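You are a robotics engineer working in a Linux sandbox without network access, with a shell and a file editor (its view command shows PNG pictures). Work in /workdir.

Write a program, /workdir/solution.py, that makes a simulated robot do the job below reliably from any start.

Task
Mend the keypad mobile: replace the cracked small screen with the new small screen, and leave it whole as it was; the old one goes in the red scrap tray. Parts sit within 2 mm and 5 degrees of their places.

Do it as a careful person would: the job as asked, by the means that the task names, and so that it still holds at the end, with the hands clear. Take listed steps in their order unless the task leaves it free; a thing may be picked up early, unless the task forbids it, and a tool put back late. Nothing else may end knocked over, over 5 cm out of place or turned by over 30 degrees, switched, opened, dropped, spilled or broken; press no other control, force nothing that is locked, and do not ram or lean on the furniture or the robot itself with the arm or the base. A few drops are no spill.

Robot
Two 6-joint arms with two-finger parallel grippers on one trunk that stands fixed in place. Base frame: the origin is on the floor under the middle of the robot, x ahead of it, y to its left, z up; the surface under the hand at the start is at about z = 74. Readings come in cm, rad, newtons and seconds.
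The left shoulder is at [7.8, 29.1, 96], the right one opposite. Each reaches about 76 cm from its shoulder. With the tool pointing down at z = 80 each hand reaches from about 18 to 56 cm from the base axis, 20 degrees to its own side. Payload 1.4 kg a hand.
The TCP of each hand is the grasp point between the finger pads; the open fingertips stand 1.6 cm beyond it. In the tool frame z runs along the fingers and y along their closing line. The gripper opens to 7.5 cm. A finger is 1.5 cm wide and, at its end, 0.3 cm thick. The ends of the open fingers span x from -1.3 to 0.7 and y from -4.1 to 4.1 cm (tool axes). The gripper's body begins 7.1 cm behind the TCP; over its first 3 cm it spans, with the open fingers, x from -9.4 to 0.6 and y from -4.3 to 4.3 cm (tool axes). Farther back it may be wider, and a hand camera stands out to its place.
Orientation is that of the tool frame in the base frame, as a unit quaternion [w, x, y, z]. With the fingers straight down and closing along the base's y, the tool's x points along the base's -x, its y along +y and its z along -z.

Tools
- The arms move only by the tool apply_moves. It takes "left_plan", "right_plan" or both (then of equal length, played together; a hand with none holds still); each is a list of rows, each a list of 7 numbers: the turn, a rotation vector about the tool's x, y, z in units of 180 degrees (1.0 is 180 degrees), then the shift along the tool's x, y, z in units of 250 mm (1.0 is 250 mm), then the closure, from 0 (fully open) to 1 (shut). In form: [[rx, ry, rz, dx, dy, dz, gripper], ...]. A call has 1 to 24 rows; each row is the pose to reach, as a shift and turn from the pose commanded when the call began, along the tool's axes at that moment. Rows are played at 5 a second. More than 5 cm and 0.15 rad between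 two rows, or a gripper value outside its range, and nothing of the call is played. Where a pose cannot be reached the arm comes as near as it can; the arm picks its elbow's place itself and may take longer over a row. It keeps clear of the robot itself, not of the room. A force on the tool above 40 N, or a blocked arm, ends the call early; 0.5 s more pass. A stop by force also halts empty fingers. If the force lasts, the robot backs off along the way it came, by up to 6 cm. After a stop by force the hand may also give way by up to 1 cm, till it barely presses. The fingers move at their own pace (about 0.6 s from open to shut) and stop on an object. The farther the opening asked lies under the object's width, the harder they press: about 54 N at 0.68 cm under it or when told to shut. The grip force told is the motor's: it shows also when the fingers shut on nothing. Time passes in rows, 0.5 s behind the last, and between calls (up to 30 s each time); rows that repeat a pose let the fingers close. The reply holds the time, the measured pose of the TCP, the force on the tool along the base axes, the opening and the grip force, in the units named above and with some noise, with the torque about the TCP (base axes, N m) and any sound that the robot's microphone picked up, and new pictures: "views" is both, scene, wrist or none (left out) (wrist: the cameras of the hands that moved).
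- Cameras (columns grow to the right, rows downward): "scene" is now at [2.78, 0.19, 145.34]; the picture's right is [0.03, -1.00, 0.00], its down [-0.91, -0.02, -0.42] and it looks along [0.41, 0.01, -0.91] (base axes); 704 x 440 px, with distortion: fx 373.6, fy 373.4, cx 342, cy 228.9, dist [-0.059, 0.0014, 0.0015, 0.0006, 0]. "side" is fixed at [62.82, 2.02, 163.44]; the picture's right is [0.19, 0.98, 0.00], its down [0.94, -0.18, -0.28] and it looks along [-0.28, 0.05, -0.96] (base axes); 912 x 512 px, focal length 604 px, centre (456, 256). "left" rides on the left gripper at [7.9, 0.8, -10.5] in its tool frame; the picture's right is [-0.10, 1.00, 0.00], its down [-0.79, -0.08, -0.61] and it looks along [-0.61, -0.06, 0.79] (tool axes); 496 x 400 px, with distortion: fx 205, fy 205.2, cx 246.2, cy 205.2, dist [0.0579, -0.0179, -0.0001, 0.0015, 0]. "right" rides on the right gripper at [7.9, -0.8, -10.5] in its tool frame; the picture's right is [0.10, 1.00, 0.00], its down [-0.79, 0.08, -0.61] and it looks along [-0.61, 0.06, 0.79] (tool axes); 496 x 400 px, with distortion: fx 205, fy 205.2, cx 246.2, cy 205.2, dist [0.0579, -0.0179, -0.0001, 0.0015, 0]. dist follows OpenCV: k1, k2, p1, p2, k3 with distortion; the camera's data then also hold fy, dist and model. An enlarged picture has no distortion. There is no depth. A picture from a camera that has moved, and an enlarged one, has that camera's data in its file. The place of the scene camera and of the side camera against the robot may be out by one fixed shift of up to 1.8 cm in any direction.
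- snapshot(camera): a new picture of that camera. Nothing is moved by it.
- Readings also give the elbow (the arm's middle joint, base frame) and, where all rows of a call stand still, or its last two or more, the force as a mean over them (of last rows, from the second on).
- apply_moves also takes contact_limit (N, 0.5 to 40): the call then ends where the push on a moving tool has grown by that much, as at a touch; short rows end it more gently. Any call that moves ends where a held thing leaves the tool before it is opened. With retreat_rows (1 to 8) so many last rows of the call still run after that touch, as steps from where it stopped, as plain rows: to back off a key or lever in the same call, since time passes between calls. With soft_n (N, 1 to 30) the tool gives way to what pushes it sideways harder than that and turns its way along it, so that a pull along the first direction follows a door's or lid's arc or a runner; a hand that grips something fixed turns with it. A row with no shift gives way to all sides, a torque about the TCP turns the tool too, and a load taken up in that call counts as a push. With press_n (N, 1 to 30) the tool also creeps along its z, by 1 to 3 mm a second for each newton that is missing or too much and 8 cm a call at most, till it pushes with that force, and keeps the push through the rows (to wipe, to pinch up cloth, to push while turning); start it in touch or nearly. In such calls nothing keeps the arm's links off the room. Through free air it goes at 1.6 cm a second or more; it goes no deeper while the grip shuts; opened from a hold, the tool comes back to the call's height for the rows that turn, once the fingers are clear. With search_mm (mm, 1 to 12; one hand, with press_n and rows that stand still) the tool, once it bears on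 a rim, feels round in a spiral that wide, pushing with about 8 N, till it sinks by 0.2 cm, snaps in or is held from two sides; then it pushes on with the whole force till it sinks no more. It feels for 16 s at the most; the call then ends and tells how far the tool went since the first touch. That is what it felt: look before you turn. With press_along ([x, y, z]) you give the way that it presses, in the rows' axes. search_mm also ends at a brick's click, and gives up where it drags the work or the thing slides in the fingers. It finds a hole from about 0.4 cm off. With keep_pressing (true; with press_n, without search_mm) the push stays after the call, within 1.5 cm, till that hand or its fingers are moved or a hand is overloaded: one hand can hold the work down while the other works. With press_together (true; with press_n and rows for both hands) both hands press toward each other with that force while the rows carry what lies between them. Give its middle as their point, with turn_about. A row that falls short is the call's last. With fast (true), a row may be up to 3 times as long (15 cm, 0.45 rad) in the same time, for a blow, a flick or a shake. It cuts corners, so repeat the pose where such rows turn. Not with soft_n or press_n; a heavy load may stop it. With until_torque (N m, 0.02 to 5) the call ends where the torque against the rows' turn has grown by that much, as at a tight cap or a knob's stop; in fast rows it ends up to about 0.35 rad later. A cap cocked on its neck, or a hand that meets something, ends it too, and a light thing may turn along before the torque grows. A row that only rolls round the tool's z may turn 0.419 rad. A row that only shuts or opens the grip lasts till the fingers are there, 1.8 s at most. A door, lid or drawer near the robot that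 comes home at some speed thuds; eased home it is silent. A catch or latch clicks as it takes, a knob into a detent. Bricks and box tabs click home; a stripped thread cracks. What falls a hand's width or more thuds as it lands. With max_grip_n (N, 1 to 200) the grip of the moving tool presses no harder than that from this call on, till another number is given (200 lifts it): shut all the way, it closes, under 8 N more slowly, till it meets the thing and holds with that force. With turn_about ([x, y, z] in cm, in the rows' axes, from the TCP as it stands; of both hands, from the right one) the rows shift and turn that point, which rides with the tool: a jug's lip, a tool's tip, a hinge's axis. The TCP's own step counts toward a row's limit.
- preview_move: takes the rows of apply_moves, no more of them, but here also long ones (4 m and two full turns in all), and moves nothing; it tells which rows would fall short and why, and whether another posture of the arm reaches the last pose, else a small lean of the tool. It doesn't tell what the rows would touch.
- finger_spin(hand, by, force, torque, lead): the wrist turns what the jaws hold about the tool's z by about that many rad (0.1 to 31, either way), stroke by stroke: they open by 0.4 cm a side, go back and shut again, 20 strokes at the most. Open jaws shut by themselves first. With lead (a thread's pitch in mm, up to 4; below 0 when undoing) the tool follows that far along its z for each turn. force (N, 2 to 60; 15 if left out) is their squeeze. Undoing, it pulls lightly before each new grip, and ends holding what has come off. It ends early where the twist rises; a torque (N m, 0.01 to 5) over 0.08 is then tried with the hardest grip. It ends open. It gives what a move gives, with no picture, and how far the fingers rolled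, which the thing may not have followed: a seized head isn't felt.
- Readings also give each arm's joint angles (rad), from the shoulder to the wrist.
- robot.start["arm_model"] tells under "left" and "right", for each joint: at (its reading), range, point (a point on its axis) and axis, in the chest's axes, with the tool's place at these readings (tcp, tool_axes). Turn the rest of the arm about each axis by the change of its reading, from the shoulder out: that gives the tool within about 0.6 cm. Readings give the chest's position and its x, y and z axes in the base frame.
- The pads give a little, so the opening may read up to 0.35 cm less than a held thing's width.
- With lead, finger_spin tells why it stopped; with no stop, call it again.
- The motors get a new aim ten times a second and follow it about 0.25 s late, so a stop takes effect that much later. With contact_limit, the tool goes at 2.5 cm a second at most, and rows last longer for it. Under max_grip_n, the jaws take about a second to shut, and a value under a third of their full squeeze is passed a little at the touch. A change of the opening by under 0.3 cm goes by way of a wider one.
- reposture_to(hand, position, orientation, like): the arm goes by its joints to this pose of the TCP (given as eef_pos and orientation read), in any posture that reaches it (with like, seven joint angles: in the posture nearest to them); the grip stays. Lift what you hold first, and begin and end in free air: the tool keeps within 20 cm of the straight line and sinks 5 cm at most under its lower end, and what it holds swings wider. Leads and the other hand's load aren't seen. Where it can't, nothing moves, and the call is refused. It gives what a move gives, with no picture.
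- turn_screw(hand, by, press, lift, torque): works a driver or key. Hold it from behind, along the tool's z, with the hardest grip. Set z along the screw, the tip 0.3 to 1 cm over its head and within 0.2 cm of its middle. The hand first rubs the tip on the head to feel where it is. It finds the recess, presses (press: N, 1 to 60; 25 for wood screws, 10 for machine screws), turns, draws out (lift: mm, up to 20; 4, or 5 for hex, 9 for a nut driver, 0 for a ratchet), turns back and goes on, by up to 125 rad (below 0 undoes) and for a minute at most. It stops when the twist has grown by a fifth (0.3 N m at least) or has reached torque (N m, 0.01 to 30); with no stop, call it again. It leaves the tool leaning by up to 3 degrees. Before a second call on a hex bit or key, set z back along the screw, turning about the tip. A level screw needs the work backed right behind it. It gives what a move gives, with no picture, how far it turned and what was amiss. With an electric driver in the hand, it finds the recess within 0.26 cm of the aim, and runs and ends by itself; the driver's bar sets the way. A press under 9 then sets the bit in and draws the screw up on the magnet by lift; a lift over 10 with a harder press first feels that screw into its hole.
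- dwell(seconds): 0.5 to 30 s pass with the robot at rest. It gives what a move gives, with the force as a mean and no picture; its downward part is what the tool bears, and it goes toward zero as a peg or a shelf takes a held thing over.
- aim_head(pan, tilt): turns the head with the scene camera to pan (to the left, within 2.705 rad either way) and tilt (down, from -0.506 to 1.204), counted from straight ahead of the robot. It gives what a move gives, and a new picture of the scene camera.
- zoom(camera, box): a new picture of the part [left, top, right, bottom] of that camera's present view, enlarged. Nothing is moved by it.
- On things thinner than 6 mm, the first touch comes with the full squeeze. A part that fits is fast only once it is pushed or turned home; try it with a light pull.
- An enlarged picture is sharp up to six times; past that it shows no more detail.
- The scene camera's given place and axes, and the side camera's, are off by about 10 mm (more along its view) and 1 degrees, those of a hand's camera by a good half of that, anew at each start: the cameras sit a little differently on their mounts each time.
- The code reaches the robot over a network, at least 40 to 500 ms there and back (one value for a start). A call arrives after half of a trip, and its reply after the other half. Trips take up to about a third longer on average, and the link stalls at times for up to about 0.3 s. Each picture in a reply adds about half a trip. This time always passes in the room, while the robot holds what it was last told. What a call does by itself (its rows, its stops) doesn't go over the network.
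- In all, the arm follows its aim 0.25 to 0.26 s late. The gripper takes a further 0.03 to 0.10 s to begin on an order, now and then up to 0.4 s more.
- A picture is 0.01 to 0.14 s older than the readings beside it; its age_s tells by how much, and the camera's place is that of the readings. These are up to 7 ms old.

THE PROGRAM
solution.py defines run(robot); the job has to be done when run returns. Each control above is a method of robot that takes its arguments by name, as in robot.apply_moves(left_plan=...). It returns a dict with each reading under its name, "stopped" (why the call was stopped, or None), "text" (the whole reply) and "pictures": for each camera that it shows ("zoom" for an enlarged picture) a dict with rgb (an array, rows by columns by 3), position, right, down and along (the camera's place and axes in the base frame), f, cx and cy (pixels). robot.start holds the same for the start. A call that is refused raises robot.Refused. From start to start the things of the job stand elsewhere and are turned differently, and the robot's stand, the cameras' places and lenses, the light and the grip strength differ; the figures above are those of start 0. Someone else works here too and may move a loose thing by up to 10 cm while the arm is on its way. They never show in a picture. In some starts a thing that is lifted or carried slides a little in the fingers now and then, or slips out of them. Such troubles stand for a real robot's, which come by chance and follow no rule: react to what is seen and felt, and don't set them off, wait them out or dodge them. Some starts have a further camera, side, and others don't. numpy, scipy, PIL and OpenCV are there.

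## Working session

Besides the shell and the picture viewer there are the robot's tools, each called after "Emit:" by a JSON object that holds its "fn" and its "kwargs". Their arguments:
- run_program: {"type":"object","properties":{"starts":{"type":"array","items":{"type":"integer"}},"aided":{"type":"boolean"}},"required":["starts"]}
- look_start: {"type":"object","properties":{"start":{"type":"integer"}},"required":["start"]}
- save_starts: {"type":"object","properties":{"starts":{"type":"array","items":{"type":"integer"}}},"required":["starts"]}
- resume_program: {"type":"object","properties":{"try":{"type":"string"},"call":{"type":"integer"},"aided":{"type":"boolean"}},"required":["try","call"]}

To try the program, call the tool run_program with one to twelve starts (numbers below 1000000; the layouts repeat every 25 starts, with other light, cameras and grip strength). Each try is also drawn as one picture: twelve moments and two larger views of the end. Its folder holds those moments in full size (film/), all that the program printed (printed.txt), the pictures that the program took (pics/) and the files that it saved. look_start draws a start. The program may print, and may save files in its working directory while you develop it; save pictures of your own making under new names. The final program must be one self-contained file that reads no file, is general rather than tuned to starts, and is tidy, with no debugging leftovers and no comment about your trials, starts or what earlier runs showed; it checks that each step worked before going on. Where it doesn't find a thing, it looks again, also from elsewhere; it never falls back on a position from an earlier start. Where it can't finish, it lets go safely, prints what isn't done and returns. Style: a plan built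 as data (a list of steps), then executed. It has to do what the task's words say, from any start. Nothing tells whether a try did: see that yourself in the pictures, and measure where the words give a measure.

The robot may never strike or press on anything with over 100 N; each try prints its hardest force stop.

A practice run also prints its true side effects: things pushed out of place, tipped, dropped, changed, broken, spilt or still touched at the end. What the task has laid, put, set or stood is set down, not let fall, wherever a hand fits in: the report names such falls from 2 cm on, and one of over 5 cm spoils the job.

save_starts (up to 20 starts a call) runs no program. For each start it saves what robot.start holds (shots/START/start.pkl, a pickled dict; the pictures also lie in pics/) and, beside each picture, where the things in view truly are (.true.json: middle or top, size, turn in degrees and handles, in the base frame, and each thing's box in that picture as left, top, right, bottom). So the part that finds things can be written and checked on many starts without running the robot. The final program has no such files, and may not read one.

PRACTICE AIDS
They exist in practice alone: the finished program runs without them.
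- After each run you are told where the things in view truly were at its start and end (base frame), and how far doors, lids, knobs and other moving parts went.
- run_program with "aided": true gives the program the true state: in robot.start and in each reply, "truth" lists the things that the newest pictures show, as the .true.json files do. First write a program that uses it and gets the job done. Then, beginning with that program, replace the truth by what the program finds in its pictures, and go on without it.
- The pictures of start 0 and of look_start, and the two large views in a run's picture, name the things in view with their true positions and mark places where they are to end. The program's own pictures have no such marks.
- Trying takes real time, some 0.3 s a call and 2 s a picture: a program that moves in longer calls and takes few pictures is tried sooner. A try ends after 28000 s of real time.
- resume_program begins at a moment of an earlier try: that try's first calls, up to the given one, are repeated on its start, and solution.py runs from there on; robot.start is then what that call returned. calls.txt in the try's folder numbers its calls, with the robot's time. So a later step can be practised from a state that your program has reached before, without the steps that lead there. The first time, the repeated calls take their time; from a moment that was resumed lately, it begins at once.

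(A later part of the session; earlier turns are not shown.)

```bash
cd /workdir && cat src/d_arm.py
```

```text
# ---------------------------------------------------------------- the arms

OPEN = 7.5
FINGERTIP = 1.69
JOINTS = [0, 1, 3, 4, 5, 6]                                 # the model's third joint is fixed
STICTION = np.array([2, -4.5, 7, -3, 2, 2.5]) / 1000        # how far the joints trail, rad
DOWN = turn(y=180)
WRIST = shift(-4.5, 0, -16.5)
HAND = [*product((-9.4, .6), (-4.3, 4.3), (-7.1,)), *product((7, 10.5), (-3, 3), (-9,))]
OUTERMOST = [(7.9, 0, -10.4), (-8, 0, -7.1)]                # the hand's camera and its back
SHOULDERS = 17.2                                            # the least x for these
MOUNTS = {'left': shift(7.92, .78, -10.44) @ turn(*np.degrees([-.496, -.547, 1.602])),
          'right': shift(7.92, -.78, -10.44) @ turn(*np.degrees([-.533, -.484, 1.415]))}

# Lines of a finger's outline as its camera sees it: from, to, outward, number of points.
# Tool frame, with y counted from the pad.
FINGER_LINES = [
    ((.5, .01, 1.597), (-.553, .01, 1.602), (0, -1, 0), 5),
    ((-.553, .01, 1.602), (-1.819, .011, .192), (0, -1, 0), 6),
    ((-1.819, .011, .192), (-2.635, .062, -.743), (0, -1, 0), 8),
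    ((-2.635, .062, -.743), (-4.728, .203, -3.083), (0, -1, 0), 8),
    ((.585, .12, 1.53), (.585, .22, 1.53), (0, 0, 1), 4),
    ((.543, .37, 1.118), (.552, .758, -1.076), (0, 1, 0), 14),
    ((.583, .794, -1.255), (.562, 2.559, -5.406), (0, 1, 0), 16)]
# Cuts through a finger: z, the least x, the thickness.
FINGER_CUTS = [(1.65, -.6, .33), (-1.2, -3.1, .8), (-6, -7.4, 2.9)]
# Points round the end of a finger: x, z.
FINGER_END = [(.6, .5), (.6, 1.69), (0, 1.69), (-.6, 1.69), (-1.3, .8), (-2, 0), (-2.7, -.8)]


def finger_edges():
    """Points, tangents and outward directions of the outline of both open fingers."""
    rows = [np.array([start + (end - start) * (i + .5) / count + (0, OPEN / 2, 0),
                      end - start, outward]) * (1, side, 1)
            for side in (1, -1) for *line, count in FINGER_LINES
            for start, end, outward in [np.array(line)] for i in range(count)]
    return np.array(rows).transpose(1, 0, 2)


def camera_mount(view, nominal):
    """The camera's pose on the hand, from the open fingers in its picture; None if unsure."""
    points, tangents, outward = finger_edges()
    view.pose = nominal
    normals = view.edge_normals(points, tangents, outward)[1] * view.focal / 110
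    shade = cv2.GaussianBlur(np.log(view.rgb.max(2) + 10), (0, 0), view.focal / 250)
    shifts = np.array(list(product(np.arange(-1.8, 1.81, .15), repeat=3)))
    trials = view.pixels(points - shifts[:, None])
    steps = view.sample(shade, trials + normals) - view.sample(shade, trials - normals)
    change = np.r_[shifts[np.minimum(steps, .6).mean(1).argmax()], 0, 0, 0]

    def misses(change):
        view.pose = shift(*change[:3]) @ nominal @ turn(*change[3:])
        return np.r_[((found - view.pixels(points)) * normals).sum(1)[contrast > 10],
                     .7 * change[3:]]

    view.pose = shift(*change[:3]) @ nominal
    for reach in (8, 4, 2, 2):
        pixels, normals, _ = view.edge_normals(points, tangents, outward)
        found, contrast = view.nearest_edges(pixels, normals, np.tile(-LIGHT, (len(points), 1)),
                                             np.full(len(points), reach))
        change = least_squares(misses, change, loss='cauchy', f_scale=reach / 5).x
    share = (np.abs(misses(change)) < .6).sum() / len(points)
    log('mount', change, round(share, 2))
    return view.pose if share > .7 else None


class Chain:
    """The kinematics of one arm."""

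    def __init__(self, start, side):
        model = start['arm_model'][side]
        chest = pose(start['chest position'], np.array(start['chest axes']).T)
        self.home, self.range = np.array(model['at'])[JOINTS], np.array(model['range'])[JOINTS]
        self.points = carried(chest, model['point'])[JOINTS]
        axes = np.array(model['axis'])[JOINTS] @ chest[:3, :3].T
        self.axes = axes / norm(axes, axis=1, keepdims=True)
        rotation = Rotation.from_matrix(np.array(model['tool_axes']).T).as_matrix()
        self.tool = chest @ pose(model['tcp'], rotation)

    def forward(self, joints):
        """The tool's pose, and the joints' points and axes."""
        frame, points, axes = np.eye(4), [], []
        turns = Rotation.from_rotvec(self.axes * (joints - self.home)[:, None]).as_matrix()
        for rotation, point, axis in zip(turns, self.points, self.axes):
            points.append(carried(frame, point))
            axes.append(frame[:3, :3] @ axis)
            frame = frame @ pose(point - rotation @ point, rotation)
        return frame @ self.tool, np.array(points), np.array(axes)

    def solve(self, target):
        """Joint angles for a pose of the tool, or None where there are none."""
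        joints = self.home.copy()
        for _ in range(25):
            tool, points, axes = self.forward(joints)
            error = np.r_[target[:3, 3] - tool[:3, 3], 20 * np.radians(angles(target @ inv(tool)))]
            if norm(error) < .02:
                joints[5] = (joints[5] + np.pi) % (2 * np.pi) - np.pi
                return joints
            moves = np.c_[np.cross(axes, tool[:3, 3] - points), 20 * axes]
            step = np.linalg.solve(moves @ moves.T + np.eye(6), moves @ error)
            joints += step * min(1, .7 / np.abs(step).max())
            joints[:5] = joints[:5].clip(*self.range[:5].T)
        return None


class Arm:
    """One arm. Its targets are true poses: what its camera has shown of the error in the
    readings is allowed for, as a shift of the wrist and a turn about it."""

    def __init__(self, robot, side):
        self.robot, self.side = robot, side
        self.chain = Chain(robot.start, side)
        self.lens = View(robot.start['pictures'][side])
        self.reply = robot.start
        self.command = self.reading
        self.gap = OPEN
        self.mount, self.calibrated = MOUNTS[side], False
        self.offset, self.twist = np.zeros(3), np.eye(3)
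        self.heard = ''
        self.parked = False
        self.refused = []

    def read(self, name):
        return self.reply[f'{self.side}_{name}']

    @property
    def reading(self):
        rotation = Rotation.from_quat(self.read('orientation'), scalar_first=True)
        return pose(self.read('eef_pos'), rotation.as_matrix())

    @property
    def tool(self):
        return self.truly(self.reading)

    @property
    def aim(self):
        return self.truly(self.command)

    @property
    def latched(self):
        """Whether a catch was heard to take, and not to come open again."""
        return max(self.heard.rfind('snap'), self.heard.rfind('click')) > self.heard.rfind('pop')

    def truly(self, reading):
        wrist = reading @ WRIST
        return pose(wrist[:3, 3] + self.offset, self.twist @ wrist[:3, :3]) @ inv(WRIST)

    def order(self, target):
        wrist = target @ WRIST
        return pose(wrist[:3, 3] - self.offset, self.twist.T @ wrist[:3, :3]) @ inv(WRIST)

    def correct(self, error):
        """Take in that all the camera sees is truly at error @ where it seemed."""
        truly, read = error @ self.tool @ WRIST, self.reading @ WRIST
        self.offset, self.twist = (truly - read)[:3, 3], truly[:3, :3] @ read[:3, :3].T

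    def strain(self, target):
        """How awkward a pose is for the arm: infinite if it is out of reach or unsafe."""
        order = self.order(target)
        ahead = carried(order, OUTERMOST)[:, 0].min() - SHOULDERS
        if (ahead < 0 or carried(target, HAND)[:, 2].min() < BENCH + 3.5
                or any(apart(order, other) < 4.5 and norm(angles(inv(order) @ other)) < 5
                       for other in self.refused)
                or norm((order @ WRIST)[:2, 3] - self.chain.points[0, :2]) > 62):
            return np.inf
        joints = self.chain.solve(order)
        if joints is None:
            return np.inf
        spare = np.abs(self.chain.range - joints[:, None]).min(1)
        if abs(joints[5]) > self.chain.range[5, 1] or spare.min() < .06 or spare[2] < .3:
            return np.inf
        return (30 * max(.7 - spare[2], 0) + 8 * max(1 - spare[2], 0)
                + 30 * max(.2 - spare.min(), 0) + 6 * max(1 - ahead, 0))

    def jump(self, target):
        """Go by the joints, through free air; False if the robot finds no way there."""
        order = self.order(target)
        quaternion = Rotation.from_matrix(order[:3, :3]).as_quat(scalar_first=True)
        try:
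            reply = self.robot.reposture_to(hand=self.side, position=order[:3, 3].tolist(),
                                            orientation=quaternion.tolist())
        except self.robot.Refused:
            self.refused.append(order)
            return False
        self.take_in(reply, order)
        if reply['stopped']:
            raise Trouble(reply['stopped'])
        return True

    def play(self, targets):
        """Pass through poses, five a second. Open fingers are meant to leave a part behind."""
        opened = self.gap > self.read('opening') - .15
        for first in range(0, len(targets), 24):
            orders = [self.order(target) for target in targets[first:first + 24]]
            steps = [inv(self.command) @ order for order in orders]
            rows = [[*(angles(step) / 180).tolist(), *(step[:3, 3] / 25).tolist(),
                     1 - self.gap / OPEN] for step in steps]
            self.take_in(self.robot.apply_moves(**{f'{self.side}_plan': rows}), orders[-1])
            stopped = self.reply['stopped']
            if stopped and opened and 'left the tool' in stopped:
                log('spurious', stopped)
                return self.move(targets[-1], pace=1)
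            if stopped:
                raise Trouble(stopped)

    def take_in(self, reply, order):
        self.reply, self.parked = reply, False
        self.command = self.reading if reply['stopped'] else order
        self.heard += str(reply.get('heard', ''))
        if reply.get('heard'): log('heard', reply['heard'])  #DEV

    def line(self, start, target, pace):
        """Poses along a straight line that start and end softly."""
        change = inv(start) @ target
        count = int(1.5 * max(norm(change[:3, 3]) / pace, norm(angles(change)) / 6)) + 1
        shares = np.arange(1, count + 1) / count
        return [between(start, target, share) for share in shares ** 2 * (3 - 2 * shares)]

    def move(self, *targets, pace=3):
        """Go in straight lines, at pace cm a row at the most."""
        self.play([frame for start, target in zip((self.aim, *targets), targets)
                   for frame in self.line(start, target, pace)])

    def tremble(self, path, strengths):
        """Follow a path while every joint rocks to and fro against its friction."""
        joints = np.array(self.read('joint angles'))[JOINTS]
        back = inv(self.chain.forward(joints)[0])
        self.play([frame @ back @ self.chain.forward(
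            joints + STICTION * strength * (-1) ** (i // 2))[0]
            for i, (frame, strength) in enumerate(zip(path, strengths))])

    def settle(self, target, within):
        """Come to rest within (x, y, z) of a pose, shaking off friction with a fading tremble."""
        if norm((target - self.aim)[:3, 3]) > 1.5 or norm(angles(inv(self.aim) @ target)) > 3:
            self.move(target, pace=1.5)
        trail = np.zeros(3)
        for count in range(8):
            strengths = np.r_[np.linspace(2.2 + .1 * count, .4, 23), 0] * (-1) ** count
            self.tremble([target @ shift(*-trail)] * 24, strengths)
            miss = (inv(target) @ self.tool)[:3, 3]
            log('   settle', (self.tool - target)[:3, 3])
            if (np.abs(miss) < within).all():
                break
            trail = (trail + .3 * miss).clip(-.15, .15)

    def ease(self, target, circle=0):
        """Go slowly to a pose close by, trembling slightly, and in circles if asked."""
        start, path = self.aim, []
        for i, size in enumerate(np.r_[1:4, np.full(14, 4), np.linspace(4, 0, 7)] / 4):
            aside = circle * size * np.array([np.cos(i * np.pi / 4.5), np.sin(i * np.pi / 4.5)])
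            path.append(shift(*aside) @ between(start, target, min((i + 1) / 10, 1)))
        self.tremble(path, np.r_[np.full(10, 1.4), np.linspace(1.4, .4, 13), 0])
        log('   ease', (self.tool - target)[:3, 3], self.read('force'))

    def rest(self):
        """Wait till the arm has stopped swinging."""
        for _ in range(8):
            before = self.reading
            self.reply = self.robot.dwell(seconds=.5)
            log('   rest', _, norm((self.reading - before)[:3, 3]))
            if norm((self.reading - before)[:3, 3]) < .04:
                break

    def set_gap(self, gap, rows=3):
        self.gap = gap
        self.play([self.aim] * rows)

    def rise(self):
        """Draw the hand up to where it may go by the joints."""
        if self.aim[2, 3] < BENCH + 10:
            self.move(self.above(self.aim), pace=2)

    def above(self, target):
        """A pose high over a target, drawn in toward the shoulder if it has to be."""
        high = at_height(target, max(BENCH + 10.2, target[2, 3]))
        inward = np.r_[self.chain.points[0, :2] - high[:2, 3], 0]
        return min((pose(inward * by / norm(inward)) @ high for by in (0, 2, 4, -2)),
                   key=lambda frame: min(self.strain(frame), 99))

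    def park(self):
        """Leave the bench to the head's camera and the other arm."""
        if not self.parked:
            self.rise()
            side = 1 if self.side == 'left' else -1
            self.parked = any(self.jump(shift(x, side * y, BENCH + 26) @ DOWN)
                              for x, y in ((28, 34), (34, 38), (30, 44)))
            if not self.parked:
                raise Trouble(f'the {self.side} arm finds no way aside')

    def calibrate(self):
        """Find where the camera sits on the hand, from the open fingers; True if that worked."""
        self.set_gap(OPEN, 4)
        self.lens.pose = MOUNTS[self.side]
        view = enlarge(self.robot, self.side, self.lens, finger_edges()[0], 12)
        mount = camera_mount(view, MOUNTS[self.side])
        if mount is not None:
            self.mount = mount
        return mount is not None

    def view(self, points):
        """A picture from the hand, enlarged round some points, with the fingers left out."""
        self.rest()
        self.lens.pose = self.tool @ self.mount
        view = enlarge(self.robot, self.side, self.lens, points, 5)
        view.pose = self.lens.pose
        pad = self.read('opening') / 2
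        for side, cuts in product((1, -1), zip(FINGER_CUTS, FINGER_CUTS[1:])):
            view.block(carried(self.tool, [(x, side * (pad + y), z) for z, least, thick in cuts
                                           for x, y in product((least, .62), (0, thick))]))
        return view


def enlarge(robot, camera, whole, points, margin):
    """An enlarged part of a camera's whole view that takes in some points."""
    pixels, size = whole.pixels(points), whole.size
    low, high = (pixels.min(0) - margin).clip(0, size), (pixels.max(0) + margin).clip(0, size)
    half = size * max(((high - low) / size).max(), 1 / 6) / 2
    middle = ((low + high) / 2).clip(half, size - half)
    corners = [int(value) for value in np.r_[middle - half, middle + half]]
    return View(robot.zoom(camera=camera, box=corners)['pictures']['zoom'])
```

```bash
cd /workdir && sed -n 1,330p src/e_job.py
```

```text
# ---------------------------------------------------------------- the job

CARRY = BENCH + 4.2     # the height of a carried part's underside
AHEAD = shift(41, 0, BENCH)     # the middle of what the hands reach
GRIPPING = .15, .1, .06         # how nearly the tool has to stand at its pose to grip
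SPREAD = 1.3                    # how much wider than a part the fingers open for it

# Turns about a part and shifts along it, as shares of its side. Only the plain two seat it.
PLAIN = [(0, 0), (180, 0)]
STANCES = list(product((0, 180, 90, -90), (0, .25, -.25)))
PITCHES = range(-35, 43, 7)

# How a thing may lie: heights above the bench, how far off these and their slants, slants.
FLAT = (0, 1), .6, 2, [(0, 0)]
ASKEW = (.8, 2), 1, 10, [(0, 0), (18, 0), (9, 16), (-9, 16), (-18, 0), (-9, -16), (9, -16)]


@dataclass
class Grip:
    """A way to take a part by two of its sides: which arm, in what stance, at what slant."""
    part: Part
    stance: tuple
    pitch: float = 0
    arm: Arm = None

    @property
    def width(self):
        return self.part.size[self.stance[0] % 180 == 0]

    @property
    def hold(self):
        """The tool's pose in the part's frame."""
        yaw, aside = self.stance
        corner = .55 * abs(np.sin(np.radians(self.pitch)))
        tips = shift(aside * self.part.size[yaw % 180 != 0], 0, self.part.tip + corner)
        return turn(z=yaw) @ tips @ turn(y=-self.pitch) @ shift(z=FINGERTIP) @ DOWN


def bare_bench(view, holder, parts):
    """A function that tells how far a point of the bench is from anything that isn't bench."""
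    half, cell = 160, .25
    middle = pose((*holder[:2, 3], BENCH))
    image, shown = view.from_above(middle, half, cell)
    hue = cv2.GaussianBlur(image / (image.sum(2, keepdims=True) + 1), (0, 0), .8)
    steps = np.arange(-half, half + 1) * cell
    distance = np.hypot(steps[None], steps[:, None])
    ring = hue[shown & (distance > 9) & (distance < 18)][::10]
    usual = ring[(norm(ring[:, None] - ring, axis=2) < .012).sum(1).argmax()]
    bare = shown & (norm(hue - usual, axis=2) < .026)
    bare = cv2.medianBlur(bare.astype(np.uint8), 3)
    for corners in parts:
        cells = (corners[:, :2] - middle[:2, 3]) / cell + half
        cv2.fillConvexPoly(bare, cv2.convexHull(cells.astype(np.int32)), 0)
    room = cv2.distanceTransform(np.pad(bare, 1), cv2.DIST_L2, 5)[1:-1, 1:-1] * cell
    dump('bare', image=image, room=room)

    def clearance(point):
        x, y = np.round((point[:2] - middle[:2, 3]) / cell + half).astype(int).clip(0, 2 * half)
        return room[y, x]
    return clearance


class Job:
    def __init__(self, robot):
        self.robot = robot
        self.arms = [Arm(robot, 'left'), Arm(robot, 'right')]
        self.pans = cycle((0, .25, -.25))
        self.head = self.clearance = None
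        self.holder = self.tray = AHEAD
        self.untouched = {COVER, CLIP, OLD_SCREEN}  # parts still as they were built in
        self.places = {part: self.holder @ part.seat for part in self.untouched}
        self.arm = self.grip = None                 # the arm at work, and how it has gripped
        self.held = None                            # the gripped part's pose in the tool's frame
        self.blind = []                             # arms and turns that did not show the part
        self.blocked = []                           # places and turns where the fingers stuck

    @property
    def part(self):
        return self.grip and self.grip.part

    # ------------------------------------------------------------ looking

    def head_view(self, points):
        view = enlarge(self.robot, 'scene', self.head, points, 5)
        view.pose = self.head.pose
        return view

    def clear_view(self):
        for arm in self.arms:
            arm.park()

    def engage(self, arm):
        """Let one arm work and the other stand aside."""
        for other in self.arms:
            if other is not arm:
                other.park()
        self.arm = arm

    def lookout(self, place, arms):
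        """Bring a hand's camera high over a place; True if one of the arms gets there."""
        for pitch, angle, arm in product((0, 14, -14, 28), (0, 45, -45), arms):
            target = at_height(place, BENCH + 11) @ turn(z=angle) @ turn(y=-pitch) @ DOWN
            if arm.strain(target) < np.inf:
                self.engage(arm)
                arm.rise()
                if arm.jump(target):
                    return True
        return False

    def head_outlooks(self, near, span):
        """Patches of the bench for the head's camera, the nearest to a place first."""
        self.clear_view()
        steps = 2 * span * np.arange(-2, 3)
        patches = [pose((*near[:2, 3], BENCH)) @ shift(x, y) for x, y in product(steps, steps)]
        for patch in sorted(patches, key=lambda patch: apart(patch, near)):
            if (np.abs(patch - AHEAD)[:2, 3] < np.array([26, 32]) + span).all():
                yield self.head_view, patch, span + 1, FLAT

    def hand_outlooks(self, span):
        """Patches of the bench for a hand's camera, which is brought over them in turn."""
        for x, y in product((-12, 0), (0, 14, -14)):
            if self.lookout(self.holder @ shift(x, y), self.arms):
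                yield self.arm.view, self.holder @ shift(x - 3, y), span + 1, FLAT

    def part_outlooks(self, part):
        """Where a part may be: close to its last place, flat or leaning, or anywhere flat."""
        near = levelled(self.places.get(part, self.holder))
        if part in self.places:
            if not self.arm.parked:
                yield self.arm.view, near, 12, FLAT
                yield self.arm.view, near, 5, ASKEW
            self.clear_view()
            yield self.head_view, near, 6, ASKEW
        yield from self.head_outlooks(near, 11)
        for x, y in ((-4, 0), (0, 5), (0, -5)):
            if part in self.places and self.lookout(near @ shift(x, y), self.arms):
                yield self.arm.view, near, 6, ASKEW
        yield from self.hand_outlooks(11)

    def search(self, name, shape, outlooks, hide=()):
        """Look for a thing from one outlook after another, each time widely and then closely."""
        best = Sighting(shape.enough, None, 0)
        for look, guess, span, (rises, height, lean, slants) in outlooks:
            guess = at_height(guess, BENCH)
            for _ in range(2):
                view = look(carried(guess, box(*[2 * (span + shape.radius)] * 2, 0, 2)))
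                for corners in hide:
                    view.block(corners)
                seen = seek(view, shape, guess, span, 180, rises,
                              3 if shape is HOLDER else height, lean, slants)
                log('search', name, look == self.head_view, len(slants), seen.share, vec(seen.place))
                guess, span, rises, slants = rested(seen.place), 1, (-.4, 0, .4), [(0, 0)]
                if seen.share < shape.enough / 2:
                    break
            if seen.share > best.share:
                best = seen
            if best.share > shape.enough + .08:
                break
        if best.place is None:
            raise Trouble(f'the {name} was not found')
        return best.place

    def search_part(self, part):
        hide = [HOLDER.surroundings(self.holder, -2.7)] if COVER in self.untouched else []
        place = rested(self.search(part.name, part.shape, self.part_outlooks(part), hide))
        if part is CLIP and abs(heading(inv(self.places[part]) @ place)) > 90:
            place = place @ turn(z=180)
        self.places[part] = place

    def look_round(self):
        """Find the mobile in its holder, and the tray. The holder stands level on the bench,
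        which shows how the head's camera is off."""
        self.clear_view()
        self.head = View(self.robot.aim_head(pan=next(self.pans), tilt=1.05)['pictures']['scene'])
        seen = self.search('mobile', HOLDER, self.head_outlooks(self.holder, 26))
        ray = self.head.pose[:3, 3] - seen[:3, 3]
        holder = levelled(pose(ray * (BENCH - seen[2, 3]) / ray[2]) @ seen)
        self.head.pose = holder @ inv(seen) @ self.head.pose
        for part, place in self.places.items():
            if self.in_seat(part, place, .45):
                self.places[part] = holder @ inv(self.holder) @ place
        self.holder = holder
        outlooks = chain(self.head_outlooks(holder, 22), self.hand_outlooks(22))
        self.tray = at_height(levelled(self.search('scrap tray', TRAY, outlooks)), BENCH)

    def align(self, view, span=.6):
        """Learn from the holder in a hand's picture where that hand truly is."""
        rough = span > 2
        share, seen, _ = seek(view, HOLDER, self.holder, span, 8 if rough else 2,
                                (-1.2, 0, 1.2) if rough else (0,), 1.5, 6)
        if span > 1:
            share, seen, _ = seek(view, HOLDER, seen, .5, 1.5, height=1)
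        log('  align', share, vec(inv(self.holder) @ seen))
        if share < HOLDER.enough:
            raise Trouble("the holder does not show in the hand's picture")
        self.arm.correct(self.holder @ inv(seen))
        view.pose = self.arm.tool @ self.arm.mount

    def hand_view(self, points):
        """A picture from the working hand, with what it holds left out."""
        view = self.arm.view(points)
        if self.part:
            self.part.mask(view, self.arm.tool @ self.held)
        return view

    def holder_view(self, margin=0):
        return self.hand_view(carried(self.holder, box(12.5 + margin, 8.6 + margin, 1, 3)))

    def calibrate(self, arm=None):
        """Over the holder, measure where a hand's camera sits and how its readings err."""
        arm = arm or min(self.arms, key=lambda arm: apart(pose(arm.chain.points[0]), self.holder))
        if not any(self.lookout(self.holder @ shift(x), [arm]) and arm.calibrate()
                   for x in (1, -2, -5)):
            raise Trouble("the fingers do not show clearly in the hand's picture")
        self.align(self.holder_view(12), 6)
        log('  bias', arm.offset, angles(pose(rotation=arm.twist)))
        arm.calibrated = True
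        for other in self.arms:
            if not other.calibrated:
                other.offset = arm.offset

    def in_seat(self, part, place, within):
        error = inv(self.holder @ part.seat) @ place
        angle = abs(heading(error))
        return (norm(error[:2, 3]) < within and abs(error[2, 3]) < 1.5 * within
                and min(angle, 180 - angle if part is CLIP else 180) < 20 * within)

    def in_tray(self, place):
        local = inv(self.tray) @ place
        return (np.abs(local[:2, 3]) < (4.5, 3.3)).all() and tilt(local) < 10

    # ------------------------------------------------------------ planning

    def depth(self, points, part):
        """How far some points lie under the top of the holder, the tray or the other parts."""
        blocks = [*product([self.holder], HOLDER_BLOCKS), *product([self.tray], TRAY_BLOCKS),
                  *((place, (*other.size, 0, 0)) for other, place in self.places.items()
                    if other is not part)]
        depth = 0
        for frame, (length, width, top, x, y) in blocks:
            local = carried(inv(frame @ shift(x, y)), points)
            inside = (np.abs(local[:, :2]) < (length / 2, width / 2)).all(1)
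            depth = (top - local[inside, 2]).max(initial=depth)
        return depth

    def snag(self, grip, place):
        """How deep the fingers would have to reach into other things to grip a part at a place."""
        points = carried(place @ grip.hold, [
            (x, side * (grip.width / 2 + y), z)
            for (x, z), y, side in product(FINGER_END, (.15, .6, 1.1), (1, -1))])
        ground = carried(place, box(*grip.part.size[:2], 0, 0))[:, 2].min()
        return max(self.depth(points, grip.part), ground - points[:, 2].min())

    def grips(self, part, place, stances, most):
        """Ways to grip a part at a place that snag no more than allowed, as (cost, grip)."""
        grips = [Grip(part, stance, pitch) for stance, pitch in product(STANCES, PITCHES)]
        grips = [grip for grip in grips if grip.width + SPREAD < OPEN]
        snags = np.array([self.snag(grip, place) for grip in grips])
        blocked = [yaw for where, yaw in self.blocked if apart(where, place) < 1.5]
        for grip, snag in zip(grips, snags - snags.min()):
            yaw, aside = grip.stance
            snag += .4 * blocked.count(yaw % 180)
            if grip.stance in stances and snag < most:
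                cost = (100 * max(snag - .1, 0) + 20 * (grip.stance not in PLAIN)
                        + abs(grip.pitch) / 1.5 + abs(yaw) / 90 + 8 * abs(aside))
                for arm in self.arms:
                    yield (cost + 3 * (not arm.calibrated) + 30 * self.blind.count((arm, yaw)),
                           replace(grip, arm=arm))

    def seat_for(self, part, arm):
        yield 0, self.holder @ part.seat
        if part is CLIP:
            yield 5, self.holder @ part.seat @ turn(z=180)

    def tray_for(self, part, arm):
        """Places in the tray: on the arm's side of it, leaning if the arm is short."""
        outward = self.tray[:2, 3] - arm.chain.points[0, :2]
        outward = np.r_[outward / norm(outward), 0]
        nearer = (-3 * outward @ self.tray[:3, :3]).clip((-1.8, -.7, 0), (1.8, .7, 0))
        middle = carried(self.tray, nearer + (0, 0, .4))
        start = heading(self.places[part])
        for lean, angle in product(range(-21, 29, 7), (0, 20, -20, 40, -40, 70, -70)):
            yield (abs(lean) / 5 + abs(angle) / 20,
                   pose(middle + (0, 0, .045 * abs(lean))) @ turn(*np.cross(outward, (0, 0, lean)))
                   @ turn(z=start + angle))

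    def bench_for(self, part, arm):
        """Bare places on the bench, the nearest and least turned first."""
        length, width, _ = part.size
        start, spots = levelled(self.places[part]), []
        for x, y, angle in product(range(22, 62), range(-30, 31), (0, 25, -25, 50, -50, 90, -90)):
            middle = np.array([x, y])
            if self.clearance(middle) > width / 2 + 2.4:
                along = np.radians(heading(start) + angle)
                along = np.array([np.cos(along), np.sin(along)]) * (length - width) / 2
                if min(self.clearance(middle + side * along) for side in (1, -1)) > width / 2 + 1.8:
                    beyond = max(norm(middle) - norm(self.holder[:2, 3]), 0)
                    spots.append((norm(middle - start[:2, 3]) / 3 + abs(angle) / 20 + beyond,
                                  x, y, angle))
        for cost, x, y, angle in sorted(spots)[:1500:5]:
            yield cost, shift(x, y, BENCH) @ turn(z=heading(start) + angle)

    def effort(self, arm, hold, start, end):
        """How awkward it is to carry a part to a place and down; hold is the tool on the part."""
        start, high = (at_height(place, CARRY + 1) @ hold for place in (start, end))
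        total = 0
        for target in (end @ hold, high, between(start, high, .33), between(start, high, .67)):
            total = max(total, arm.strain(target))
            if total == np.inf:
                break
        return total

    def best_place(self, arm, hold, start, places, limit=np.inf):
        """The easiest of some (cost, place), if it costs less than a limit."""
        best = limit, None
        for cost, place in sorted(places, key=itemgetter(0)):
            if cost >= best[0]:
                break
            cost += self.effort(arm, hold, start, place)
            if cost < best[0]:
                best = cost, place
        return best

    def route(self, part, start, goal, stances=STANCES, snag=.25):
        """The easiest grip that takes a part from start to one of a goal's places; or None."""
        places = {arm: list(goal(part, arm)) for arm in self.arms}
        best = np.inf, None
        for cost, grip in sorted(self.grips(part, start, stances, snag), key=itemgetter(0)):
            if cost >= best[0]:
                break
```

```bash
cd /workdir && sed -n '331,$p' src/e_job.py
```

```text
            cost += self.effort(grip.arm, grip.hold, start, start)
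            if cost < best[0]:
                more, place = self.best_place(grip.arm, grip.hold, start, places[grip.arm],
                                              best[0] - cost)
                if place is not None:
                    best = cost + more, grip
        return best[1]

    def relay(self, goal):
        """As a goal: places on the bench from which another grip takes a part to this goal."""
        def places(part, arm):
            return [(cost, spot) for cost, spot in list(self.bench_for(part, arm))[::10]
                    if self.route(part, spot, goal, PLAIN)]
        return places

    # ------------------------------------------------------------ handling

    def see(self, part, span, swing, rises=(-.15, 0, .15)):
        """Look at a part with the working hand; True if it is about where it was."""
        guess = self.places[part]
        view = self.arm.view(part.shape.surroundings(guess, span))
        share, seen, _ = seek(view, part.shape, guess, span, swing, rises)
        if span > 1:
            share, seen, _ = seek(view, part.shape, seen, .4, 4, (-.3, 0, .3))
        log('  see', part.name, share, vec(inv(guess) @ seen))
        if share < part.shape.enough:
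            return False
        self.places[part] = seen
        return True

    def see_seated(self, part):
        """Look at the holder with the working hand; True if the part sits squarely in it."""
        view = self.holder_view()
        self.align(view, 1)
        flipped = abs(heading(inv(self.holder) @ self.places[part])) > 90
        seat = self.holder @ part.seat @ turn(z=180 * flipped)
        share, seen, _ = seek(view, part.shape, seat, .4, 4, (0,), .1, 2)
        log('  seated', part.name, share, vec(inv(seat) @ seen))
        if share < part.shape.enough or not self.in_seat(part, seen, .13) or tilt(seen) > 1.6:
            return False
        self.places[part] = seat
        return True

    def approach(self, grip):
        """Bring the hand high over a part and see it; True if it lies as the grip expects."""
        arm, part = grip.arm, grip.part
        expected = self.places[part] = rested(self.places[part])
        arm.rise()
        if not arm.jump(arm.above(expected @ grip.hold)):
            return False
        arm.set_gap(grip.width + SPREAD)
        if apart(expected, self.holder) < 6:
            self.align(self.holder_view(4), 2)
        if part in self.untouched:
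            return True
        if not self.see(part, 3, 12, (-.8, 0, .8)):
            self.search_part(part)
            if apart(self.places[part], expected) < 1.5:
                self.blind.append((arm, grip.stance[0]))
            return False
        place = rested(self.places[part])
        return (apart(place, expected) < 2.5 and norm(angles(inv(expected) @ place)) < 10
                and self.snag(grip, place) < self.snag(grip, expected) + .25)

    def sight(self, part):
        """A close look at a part under the open fingers; True if it is still there."""
        if self.in_seat(part, self.places[part], .45) and self.see_seated(part):
            return True
        self.untouched.discard(part)
        return self.see(part, 1, 5)

    def take(self, grip):
        """Lower the fingers round a part, grip it and lift it; False if they can't get at it."""
        arm, part, hold = grip.arm, grip.part, grip.hold
        if part.clicks and self.in_seat(part, self.places[part], .3):
            hold = raised(hold, -.08)
        arm.move(self.places[part] @ raised(hold, 2.6), pace=2)
        if not self.sight(part):
            return False
        for _ in range(4):
            arm.settle(self.places[part] @ raised(hold, part.size[2] + .5), .25)
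            if not self.sight(part):
                return False
            arm.settle(self.places[part] @ hold, GRIPPING)
            if norm((arm.tool - arm.aim)[:3, 3]) > .5:
                self.blocked.append((self.places[part], grip.stance[0] % 180))
                arm.move(self.places[part] @ raised(hold, 2.6), pace=.5)
                return False
            self.untouched.discard(part)
            self.grip, self.held = grip, inv(arm.tool) @ self.places[part]
            arm.set_gap(grip.width - part.squeeze, 2)
            spare = arm.read('opening') - grip.width
            log('  shut', spare, arm.read('grip_force'), vec(self.held @ hold)[:3], vec(inv(self.places[part] @ hold) @ arm.tool)[:3])
            if self.holding() and spare < .12:
                self.lift()
                self.check_hold(give=.15)
                return True
            self.grip = None
            arm.set_gap(grip.width + SPREAD)
            hold = raised(hold, .07 * np.sign(spare))
        raise Trouble(f'the fingers get no hold of the {part.name}')

    def lift(self):
        """Draw the gripped part straight up, ever harder, till it has come free."""
        arm, part = self.arm, self.part
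        start, low = arm.aim, arm.tool[2, 3]
        for height in np.arange(2.2, 7, .9):
            arm.move(raised(start, height), pace=.3)
            log('  lift', height, arm.tool[2, 3] - low, arm.read('force'), arm.read('opening'))
            if arm.tool[2, 3] - low > 1.2:
                return
        arm.move(start, pace=.5)
        self.let_go()
        raise Trouble(f'the {part.name} does not come off')

    def holding(self):
        return (self.grip is not None and self.arm.read('grip_force') > 4
                and abs(self.arm.read('opening') - self.grip.width) < .45)

    def check_hold(self, give=.04):
        """See how the part lies in the fingers: as it did, within some give, or slid."""
        part, arm = self.part, self.arm
        if not self.holding():
            raise Trouble(f'the {part.name} has left the fingers')
        guess = arm.tool @ self.held
        view = arm.view(part.shape.surroundings(guess, 1))
        kept = seek(view, part.shape, guess, .2, 1, (-give, 0, give), give, 1.3)
        slid = seek(view, part.shape, guess, 1.2, 5, (-.3, 0, .3), .5, 6,
                      ((0, 0), (0, 8), (0, -8)))
        share, seen, _ = slid if slid.merit > 1.12 * kept.merit or kept.share < .6 else kept
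        log('  held', part.name, share, kept.merit, slid.merit, vec(inv(guess) @ seen))
        if share < .6:
            raise Trouble(f'the {part.name} does not lie right in the fingers')
        self.held = inv(arm.tool) @ seen

    def carry(self, goal):
        """Carry the held part low over the bench to the best of a goal's places."""
        arm, hold = self.arm, inv(self.held)
        here = arm.aim @ self.held
        _, place = self.best_place(arm, hold, here, goal(self.part, arm))
        if place is None:
            raise Trouble(f'there is no place in reach for the {self.part.name}')
        log('  carry', vec(place))
        arm.move(at_height(levelled(here), CARRY + .2) @ hold, at_height(place, CARRY) @ hold,
                 pace=1.2)
        return place

    def let_go(self):
        """Take off the push, open the fingers where the part rests, and draw the hand up."""
        arm, part = self.arm, self.part
        arm.move(raised(arm.aim, max((arm.tool - arm.aim)[2, 3] - .3, 0)), pace=.3)
        self.places[part] = arm.tool @ self.held
        arm.set_gap(self.grip.width + .9, 2)
        self.grip = None
        arm.move(raised(arm.aim, 1.5), pace=.4)
        arm.move(raised(arm.aim, 2.5), pace=1.5)

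    def set_down(self, place):
        """Lower the held part till it bears on something, and let go."""
        arm, target = self.arm, place @ inv(self.held)
        arm.move(raised(target, 1.8), pace=.6)
        arm.rest()
        gaps = [(arm.tool - target)[2, 3]]
        for height in np.arange(1.5, -3, -.3):
            arm.move(raised(target, height))
            gaps.append((arm.tool - target)[2, 3])
            stalled = len(gaps) > 2 and gaps[-3] - gaps[-1] < .2
            if stalled and gaps[-1] < .8 or gaps[-1] > height + 2.2:
                log('  touch', height, np.array(gaps), arm.read('force'))
                self.let_go()
                return
        raise Trouble(f'the {self.part.name} finds nothing to rest on')

    def put_on_bench(self, goal):
        part = self.part
        place = self.carry(goal)
        self.check_hold()
        self.set_down(place)
        self.places[part] = levelled(self.places[part])
        if not self.see(part, 1.5, 8, (-.4, 0, .4)):
            raise Trouble(f'the {part.name} does not lie where it was put')

    def see_tray(self):
        """Look for the tray with the working hand; gives how far it was from its last place."""
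        for span, swing in ((2.5, 8), (12, 90)):
            view = self.hand_view(TRAY.surroundings(self.tray, span))
            share, seen, _ = seek(view, TRAY, self.tray, span, swing, (-.6, -.3, 0, .3, .6),
                                    .6, 2)
            log('  tray', share, vec(inv(self.tray) @ seen))
            if share > TRAY.enough:
                before, self.tray = self.tray, levelled(seen)
                return apart(before, self.tray)
        raise Trouble("the scrap tray does not show in the hand's picture")

    def put_in_tray(self, goal):
        part = self.part
        self.carry(goal)
        for _ in range(4):
            moved = self.see_tray()
            place = self.carry(goal)
            if moved < 1.5:
                break
        self.check_hold()
        self.set_down(place)
        self.see_tray()
        self.places[part] = at_height(levelled(self.places[part]), self.tray[2, 3] + .4)
        if not self.see(part, 2, 15, (-.4, 0, .4)):
            self.search_part(part)
        if not self.in_tray(self.places[part]):
            raise Trouble(f'the {part.name} is not in the tray')

    def push_home(self, seat, trail):
        """Ease the held part down into its seat, feeling round for it; True once it is there.
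        The arm is aimed off by trail, which is how far it has been seen to stray sideways."""
        arm, part = self.arm, self.part
        arm.heard = ''
        pushes = ((.35, 0), (.7, .25), (1.4, .35)) if part.clicks else ((.15, 0), (.35, .2))
        for depth, circle in pushes:
            arm.ease(shift(*-trail, -depth) @ seat @ inv(self.held), circle)
            error = (inv(seat) @ arm.tool @ self.held)[:3, 3]
            log('  pushed', depth, error)
            if part.clicks and arm.latched:
                return True
            if not part.clicks and error[2] < .08 and norm(error[:2]) < .18:
                return True
        return not part.clicks and error[2] < .25 and norm(error[:2]) < .25

    def put_in_seat(self, goal):
        arm, part = self.arm, self.part
        seat, trail = self.carry(goal), np.zeros(2)
        for _ in range(4):
            self.check_hold()
            self.align(self.holder_view(1), 1.8)
            arm.settle(raised(seat, .9) @ inv(self.held), .3)
            self.align(self.holder_view())
            arm.settle(raised(seat, .6) @ inv(self.held), (.08, .08, .25))
            if self.push_home(seat, trail):
                break
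            trail = (trail + .8 * (arm.tool @ self.held - seat)[:2, 3]).clip(-.25, .25)
            arm.move(raised(seat, 2.2) @ inv(self.held), pace=.4)
        else:
            raise Trouble(f'the {part.name} does not go home')
        self.let_go()
        if not self.see_seated(part) or part.clicks and not arm.latched:
            raise Trouble(f'the {part.name} does not sit right')

    def bring(self, part, where):
        """Take a part from wherever it is to the 'bench', the 'tray' or its 'seat'."""
        goal, put = {'bench': (self.bench_for, self.put_on_bench),
                     'tray': (self.tray_for, self.put_in_tray),
                     'seat': (self.seat_for, self.put_in_seat)}[where]
        self.blind, self.blocked = [], []
        self.clear_view()
        self.clearance = bare_bench(
            self.head_view(carried(AHEAD, box(52, 72, 0, 0))), self.holder,
            [other.shape.surroundings(place, .3) for other, place in self.places.items()])
        for _ in range(10):
            way, action = goal, put
            grip = self.route(part, self.places[part], way, PLAIN if where == 'seat' else STANCES)
            if grip is None:
                way, action = self.relay(goal), self.put_on_bench
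                grip = self.route(part, self.places[part], way, snag=np.inf)
            if grip is None:
                raise Trouble(f'the {part.name} or its place is out of reach')
            log('grip', part.name, grip.arm.side, grip.stance, grip.pitch, way is goal)
            self.engage(grip.arm)
            if not grip.arm.calibrated:
                self.calibrate(grip.arm)
            elif self.approach(grip):
                if where == 'tray' and self.in_tray(self.places[part]):
                    return
                if self.take(grip):
                    action(way)
                    if way is goal:
                        return
        raise Trouble(f'the {part.name} does not stay put')

    def recover(self):
        """After trouble: lay a held part on the bench, open the hand and draw it up."""
        arm, part = self.arm, self.part
        if arm is None:
            return
        if self.holding():
            arm.move(raised(arm.aim, max(CARRY - (arm.aim @ self.held)[2, 3], 0)), pace=.5)
            self.set_down(self.carry(self.bench_for))
        elif part is not None:
            below = at_height(levelled(arm.tool @ self.held), BENCH)
            self.places[part] = raised(below, self.depth([below[:3, 3]], part))
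            self.grip = None
        arm.rise()
        arm.set_gap(OPEN)
        arm.calibrated = False


TRIES = 6
PLAN = [
    ('find the mobile and the scrap tray', Job.look_round, ()),
    ('measure the nearer hand', Job.calibrate, ()),
    ('find the new screen', Job.search_part, (NEW_SCREEN,)),
    ('take off the front cover', Job.bring, (COVER, 'bench')),
    ('take off the screen clip', Job.bring, (CLIP, 'bench')),
    ('put the cracked screen in the scrap tray', Job.bring, (OLD_SCREEN, 'tray')),
    ('put in the new screen', Job.bring, (NEW_SCREEN, 'seat')),
    ('click on the screen clip', Job.bring, (CLIP, 'seat')),
    ('click on the front cover', Job.bring, (COVER, 'seat')),
]


def attempt(job, action, arguments=(), tries=3, remedies=()):
    """Do one step, starting it over after trouble; True once it has worked."""
    for _ in range(tries):
        try:
            action(job, *arguments)
            return True
        except (Trouble, job.robot.Refused) as trouble:
            print('Trouble:', trouble)
            log('TROUBLE', trouble)
        for remedy in remedies:
            attempt(job, remedy)
    return False


def run(robot):
    job = Job(robot)
    for done, (name, action, arguments) in enumerate(PLAN):
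        log('====', name)
        if not attempt(job, action, arguments, TRIES, (Job.recover, Job.look_round)):
            print('Not done:', '; '.join(step[0] for step in PLAN[done:]))
            break
    attempt(job, Job.clear_view)
```

```bash
cd /workdir && cat ed.py make.py few.py drop.py logdev.py lg.sh t.py; ls runs | tail -40
```

```text
def edit(name,*pairs):
    p='/workdir/src/'+name; s=open(p).read()
    for a,b in zip(pairs[::2],pairs[1::2]):
        if isinstance(a,tuple):
            i=s.index(a[0]); j=s.index(a[1],i+1); s=s[:i]+b+s[j:]
        else:
            assert s.count(a)==1,(s.count(a),a); s=s.replace(a,b)
    open(p,'w').write(s)
import glob,re,sys
s=''.join(open(f).read() for f in sorted(glob.glob('/workdir/src/[a-e]_*.py')))
mode=sys.argv[1] if len(sys.argv)>1 else 'dev'
if mode=='final':
    s=''.join(l for l in s.splitlines(True) if '#DEV' not in l and not re.match(r'\s*(log|dump)\(',l))
    s=re.sub(r'\bseek\(','locate(',s)
else:
    s+=open('/workdir/logdev.py').read()
    for extra in sys.argv[2:]: s+=open(extra).read()
open('/workdir/solution.py','w').write(s); compile(s,'s','exec')
TRIES = 3
_carry = Job.carry; _done = set(); _rng = []
def carry(self, goal):
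    if not _rng: _rng.append(np.random.default_rng(int(abs(self.robot.start['left_eef_pos'][0]) * 1000 + self.robot.start['pictures']['scene']['rgb'].sum()) % 100000))
    key = (self.part.name, getattr(goal, '__name__', ''))
    if key in _done or key[1] == 'places' or _busy: return _carry(self, goal)
    _done.add(key); rng = _rng[0]
    arm, hold = self.arm, inv(self.held)
    here = arm.aim @ self.held
    _, place = self.best_place(arm, hold, here, goal(self.part, arm))
    a, b = at_height(levelled(here), CARRY + .2), at_height(place, CARRY)
    for _ in range(50):
        f = rng.uniform(); p = between(a, b, f)
        if 1 < apart(p, self.holder @ self.part.seat) < 9: break
    arm.move(a @ hold, p @ hold, pace=1.2)
    gap = arm.gap; arm.set_gap(self.grip.width + .6, 2); arm.set_gap(gap, 2)
    log('DROP', key, vec(inv(self.holder) @ p))
    raise Trouble('test drop')
Job.carry = carry
_busy = []; _recover = Job.recover
def recover(self):
    _busy.append(1)
    try: _recover(self)
    finally: _busy.pop()
Job.recover = recover
TRIES = 4
import pickle as _pk, time as _tm
np.set_printoptions(precision=2,suppress=True,linewidth=200)
_LOG=[]; _N=[0]
def vec(T): return np.r_[T[:3,3],angles(T)]
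def log(*a):
    if not _LOG: _LOG.append(open('log.txt','w'))
    print(' '.join(' '.join(str(round(float(x),2) if isinstance(x,(float,np.floating)) else x).split()) for x in a),file=_LOG[0],flush=True)
def dump(name,**k):
    _N[0]+=1; _pk.dump(k,open(f'{_N[0]:03d}_{name}.pkl','wb'))
def seek(view,shape,guess,*a,**k):
    t=_tm.process_time(); r=locate(view,shape,guess,*a,**k)
    name=[n for n,v in globals().items() if v is shape][0]
    dump(name,jpg=cv2.imencode('.png',view.rgb.astype('u1'))[1],f=view.focal,c=view.centre,pose=view.pose,blocked=cv2.imencode('.png',view.blocked)[1],guess=guess,a=a,k={},r=tuple(r),t=_tm.process_time()-t); _LOG and _LOG[0].write(f'#{_N[0]} '); return r
#!/bin/bash
# lg.sh run "from-pattern" [lines]
awk -v p="$2" '$0~p{f=1} f' /workdir/runs/$1/log.txt | grep -v "search mobile\|search scrap" | sed 's/\[ /[/g; s/ \]/]/g' | cut -c1-140 | head -${3:-200}
exec(open('/workdir/d.py').read())
def log(*a): pass
def dump(*a,**k): pass
class R: pass
def mk(n):
    r=R(); r.start=pickle.load(open(f'shots/{n}/start.pkl','rb')); return r
j=Job(mk(18))
v,sh,d=rec(pk('029_start418',61)); j.holder=levelled(d['guess'])
j.holder=rec(pk('029_start418',60))[2]['guess']; print(vec(j.holder))
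import re
L=open('runs/029_start418/log.txt').read()
print(re.findall(r'.*search scrap.*',L)[:4])
t=[rec(f)[2]['r'][1] for f in sorted(glob.glob('runs/029_start418/04*_TRAY.pkl'))][-1]; j.tray=at_height(levelled(t),BENCH)
j.arms[0].offset=np.array([1.35,2.31,.03]); j.arms[0].twist=turn(-.2,1.04,3.08)[:3,:3]; j.arms[0].calibrated=True; j.arms[1].offset=j.arms[0].offset
P=rec(pk('029_start418',59))[2]['r'][1]; j.places={OLD_SCREEN:P,COVER:shift(40,-3,74)@turn(z=45),CLIP:shift(46,-8,74)}
print(vec(inv(j.holder)@P),vec(inv(j.tray)@P))
b=pickle.load(open(sorted(glob.glob('runs/029_start418/04*_bare.pkl')+glob.glob('runs/029_start418/03*_bare.pkl'))[-1],'rb'))['room']
def clearance(point):
    x,y=np.round((point[:2]-j.holder[:2,3])/.25+160).astype(int).clip(0,320); return b[y,x]
j.clearance=clearance
for c,g in sorted(j.grips(OLD_SCREEN,P,STANCES,np.inf),key=itemgetter(0)):
    e=j.effort(g.arm,g.hold,P,P)
    if e<np.inf and c<110: print(round(c),g.arm.side,g.stance,g.pitch,round(j.snag(g,P),2),round(e,1),j.best_place(g.arm,g.hold,P,list(j.tray_for(OLD_SCREEN,g.arm)))[0])
t=time.time()
g=j.route(OLD_SCREEN,P,j.tray_for); print(g and (g.arm.side,g.stance,g.pitch),time.time()-t)

print()
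for c,g in sorted(j.grips(OLD_SCREEN,P,STANCES,np.inf),key=itemgetter(0)):
    if g.stance[1]==0:
        T=P@g.hold; o=g.arm.order(T); q=g.arm.chain.solve(o)
        print(round(c),g.arm.side,g.stance,g.pitch,'snag',round(j.snag(g,P),2),'tilt',round(180-tilt(T)),q,round(g.arm.strain(T),1),round(j.effort(g.arm,g.hold,P,P),1), round(carried(T,HAND)[:,2].min()-74,1))
024_start311
024_start312
025_start307
025_start314
025_start315
025_start321
026_start308
026_start316
026_start317
026_start318
026_start321
027_start400
027_start401
027_start402
027_start403
027_start404
027_start405
027_start406
027_start407
027_start408
027_start409
028_start410
028_start411
028_start412
028_start413
028_start414
028_start415
028_start416
028_start417
029_start416
029_start417
029_start418
029_start419
029_start420
029_start421
029_start422
029_start423
029_start424
030_start418
031_start418
```

```bash
cd /workdir && for d in runs/029_*; do echo == $d; grep -E "shut|held|====" $d/log.txt | grep -A3 -E "==== (put in the new|click on the screen)" | cut -c1-170; done 2>/dev/null | head -90
```

```text
== runs/029_start416
==== put in the new screen
shut -0.11 25.0 [ 0. 0.02 -0. ] [ 0.02 -0.01 -0.01]
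#56 #57 held new screen 0.97 0.77 0.77 [-0.06 -0.02 0.03 -0.92 -0.21 -0.13]
#58 #59 held new screen 0.96 0.82 0.83 [ 0. -0. 0. -0.11 -0.05 -0.05]
==== click on the screen clip
shut -0.07 32.3 [0.02 0.01 0. ] [ 0.01 -0.03 -0.01]
#70 #71 held screen clip 0.88 0.57 0.57 [ 0.01 0.01 0.05 -0.29 0.25 0.08]
#72 #73 held screen clip 0.86 0.61 0.57 [ 0.01 0. -0.02 -0.03 0.14 -0.14]
== runs/029_start417
==== put in the new screen
shut -0.09 14.2 [ 0.01 -0.06 -0.02] [-0. 0.06 -0.01]
#70 #71 held new screen 0.86 0.7 0.77 [-0.02 0.08 0.06 2.51 -0.24 -0.67]
#72 #73 held new screen 0.92 0.73 0.73 [-0.02 0. -0.05 -0.54 -1.27 0.43]
==== click on the screen clip
shut -0.07 24.3 [0.04 0.04 0.05] [ 0. -0.06 -0.08]
#84 #85 held screen clip 0.71 0.44 0.44 [ 0.03 -0.04 0.07 -0.13 -0.82 0.43]
#86 #87 held screen clip 0.89 0.56 0.47 [-0.03 0.01 -0.01 -0.12 1.03 -0.13]
== runs/029_start418
== runs/029_start419
==== put in the new screen
shut -0.08 23.2 [0. 0.01 0.01] [ 0. -0. -0.01]
#57 #58 held new screen 0.84 0.62 0.62 [ 0.03 0.02 -0.03 0.69 0.19 0.08]
#59 #60 held new screen 0.97 0.66 0.66 [ 0.01 -0. 0.02 0.18 -0.17 -0.1 ]
==== click on the screen clip
shut -0.08 34.7 [-0.06 -0.03 0.05] [-0.01 -0.06 -0.03]
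#71 #72 held screen clip 0.8 0.51 0.54 [ 0.05 -0.03 0.01 0.29 0.33 -0.12]
#73 #74 held screen clip 0.89 0.61 0.6 [-0.01 -0.01 -0.01 -0.51 0.18 0.29]
== runs/029_start420
==== put in the new screen
shut -0.1 24.8 [ 0.05 -0.01 -0.04] [-0.04 0.01 0.04]
#56 #57 held new screen 0.98 0.79 0.79 [ 0.06 0.03 0.08 3.25 -0.01 0.04]
#58 #59 held new screen 0.94 0.77 0.77 [-0.01 0.01 0.02 0.38 0.03 0.02]
==== click on the screen clip
shut -0.09 40.7 [-0.02 0.01 0.04] [ 0.03 -0.17 -0.02]
#70 #71 held screen clip 0.88 0.57 0.57 [ 0.05 0.02 0.14 -0.38 0.38 -0.15]
#72 #73 held screen clip 0.91 0.63 0.62 [-0.03 0. 0.02 0.66 0.29 0.02]
== runs/029_start421
==== put in the new screen
shut -0.11 20.9 [-0.02 -0.04 0.04] [ 0.03 0.01 -0.09]
#115 #116 held new screen 0.99 0.74 0.75 [-0.09 0.04 -0.01 -0.47 -0.22 0.23]
#117 #118 held new screen 0.87 0.62 0.62 [-0.01 -0. 0. -0.05 0.04 0.04]
==== click on the screen clip
shut -0.1 34.2 [ 0.12 -0.04 0.1 ] [-0.09 -0.13 -0.08]
#129 #130 held screen clip 0.77 0.52 0.53 [-0.04 0.07 0.11 0.5 -0.17 0.28]
#131 #132 held screen clip 0.82 0.56 0.54 [ 0.06 -0.01 -0.06 -0.07 -0.18 -0.07]
== runs/029_start422
==== put in the new screen
shut -0.11 18.0 [0.03 0.03 0.02] [-0.02 -0.03 -0.03]
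#56 #57 held new screen 0.99 0.76 0.76 [ 0.04 -0.03 0.02 -1.11 -0.51 0.23]
#58 #59 held new screen 0.88 0.71 0.71 [-0.01 0. 0.02 -0.05 0.11 -0.04]
==== click on the screen clip
shut -0.07 29.4 [-0.05 -0.02 0.01] [ 0.05 0. -0.02]
#77 #78 held screen clip 0.86 0.52 0.52 [ 0.05 0.01 -0.1 -0.43 -0.96 -0.37]
#79 #80 held screen clip 0.8 0.49 0.5 [-0.04 0.01 0.05 -0.3 0.57 -0.14]
== runs/029_start423
==== put in the new screen
shut -0.1 19.7 [ 0.01 -0.05 -0.02] [0.02 0.09 0.03]
#57 #58 held new screen 1.0 0.64 0.76 [-0.03 0.08 0.15 5.35 -0.17 -0.15]
#59 #60 held new screen 0.91 0.72 0.72 [-0.01 0. 0.02 0.18 0.04 0.01]
--
==== click on the screen clip
shut -0.07 29.3 [-0.03 -0.04 0.03] [ 0.02 0.03 -0.04]
#104 #105 held screen clip 0.85 0.54 0.54 [-0.05 0.07 -0. -0.43 -0.1 -0.31]
#106 #107 held screen clip 0.81 0.55 0.54 [-0.02 -0. 0.02 0.28 0.37 0.08]
== runs/029_start424
==== put in the new screen
shut -0.09 22.7 [-0.03 0.03 0.02] [-0.02 -0.05 -0.01]
#57 #58 held new screen 0.97 0.68 0.68 [-0.03 0.03 0.07 2.03 0.1 0.04]
#59 #60 held new screen 0.88 0.61 0.61 [ 0.02 -0. 0.03 0.34 -0.2 -0.08]
==== click on the screen clip
shut -0.08 35.0 [ 0.07 -0.01 0.01] [-0.07 0.06 -0.01]
#82 #83 held screen clip 0.87 0.45 0.43 [ 0.02 -0.04 0.09 0.16 -0.12 0.38]
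#84 #85 held screen clip 0.84 0.55 0.55 [-0.01 0.03 -0. 0.42 -0.16 -0.92]
```

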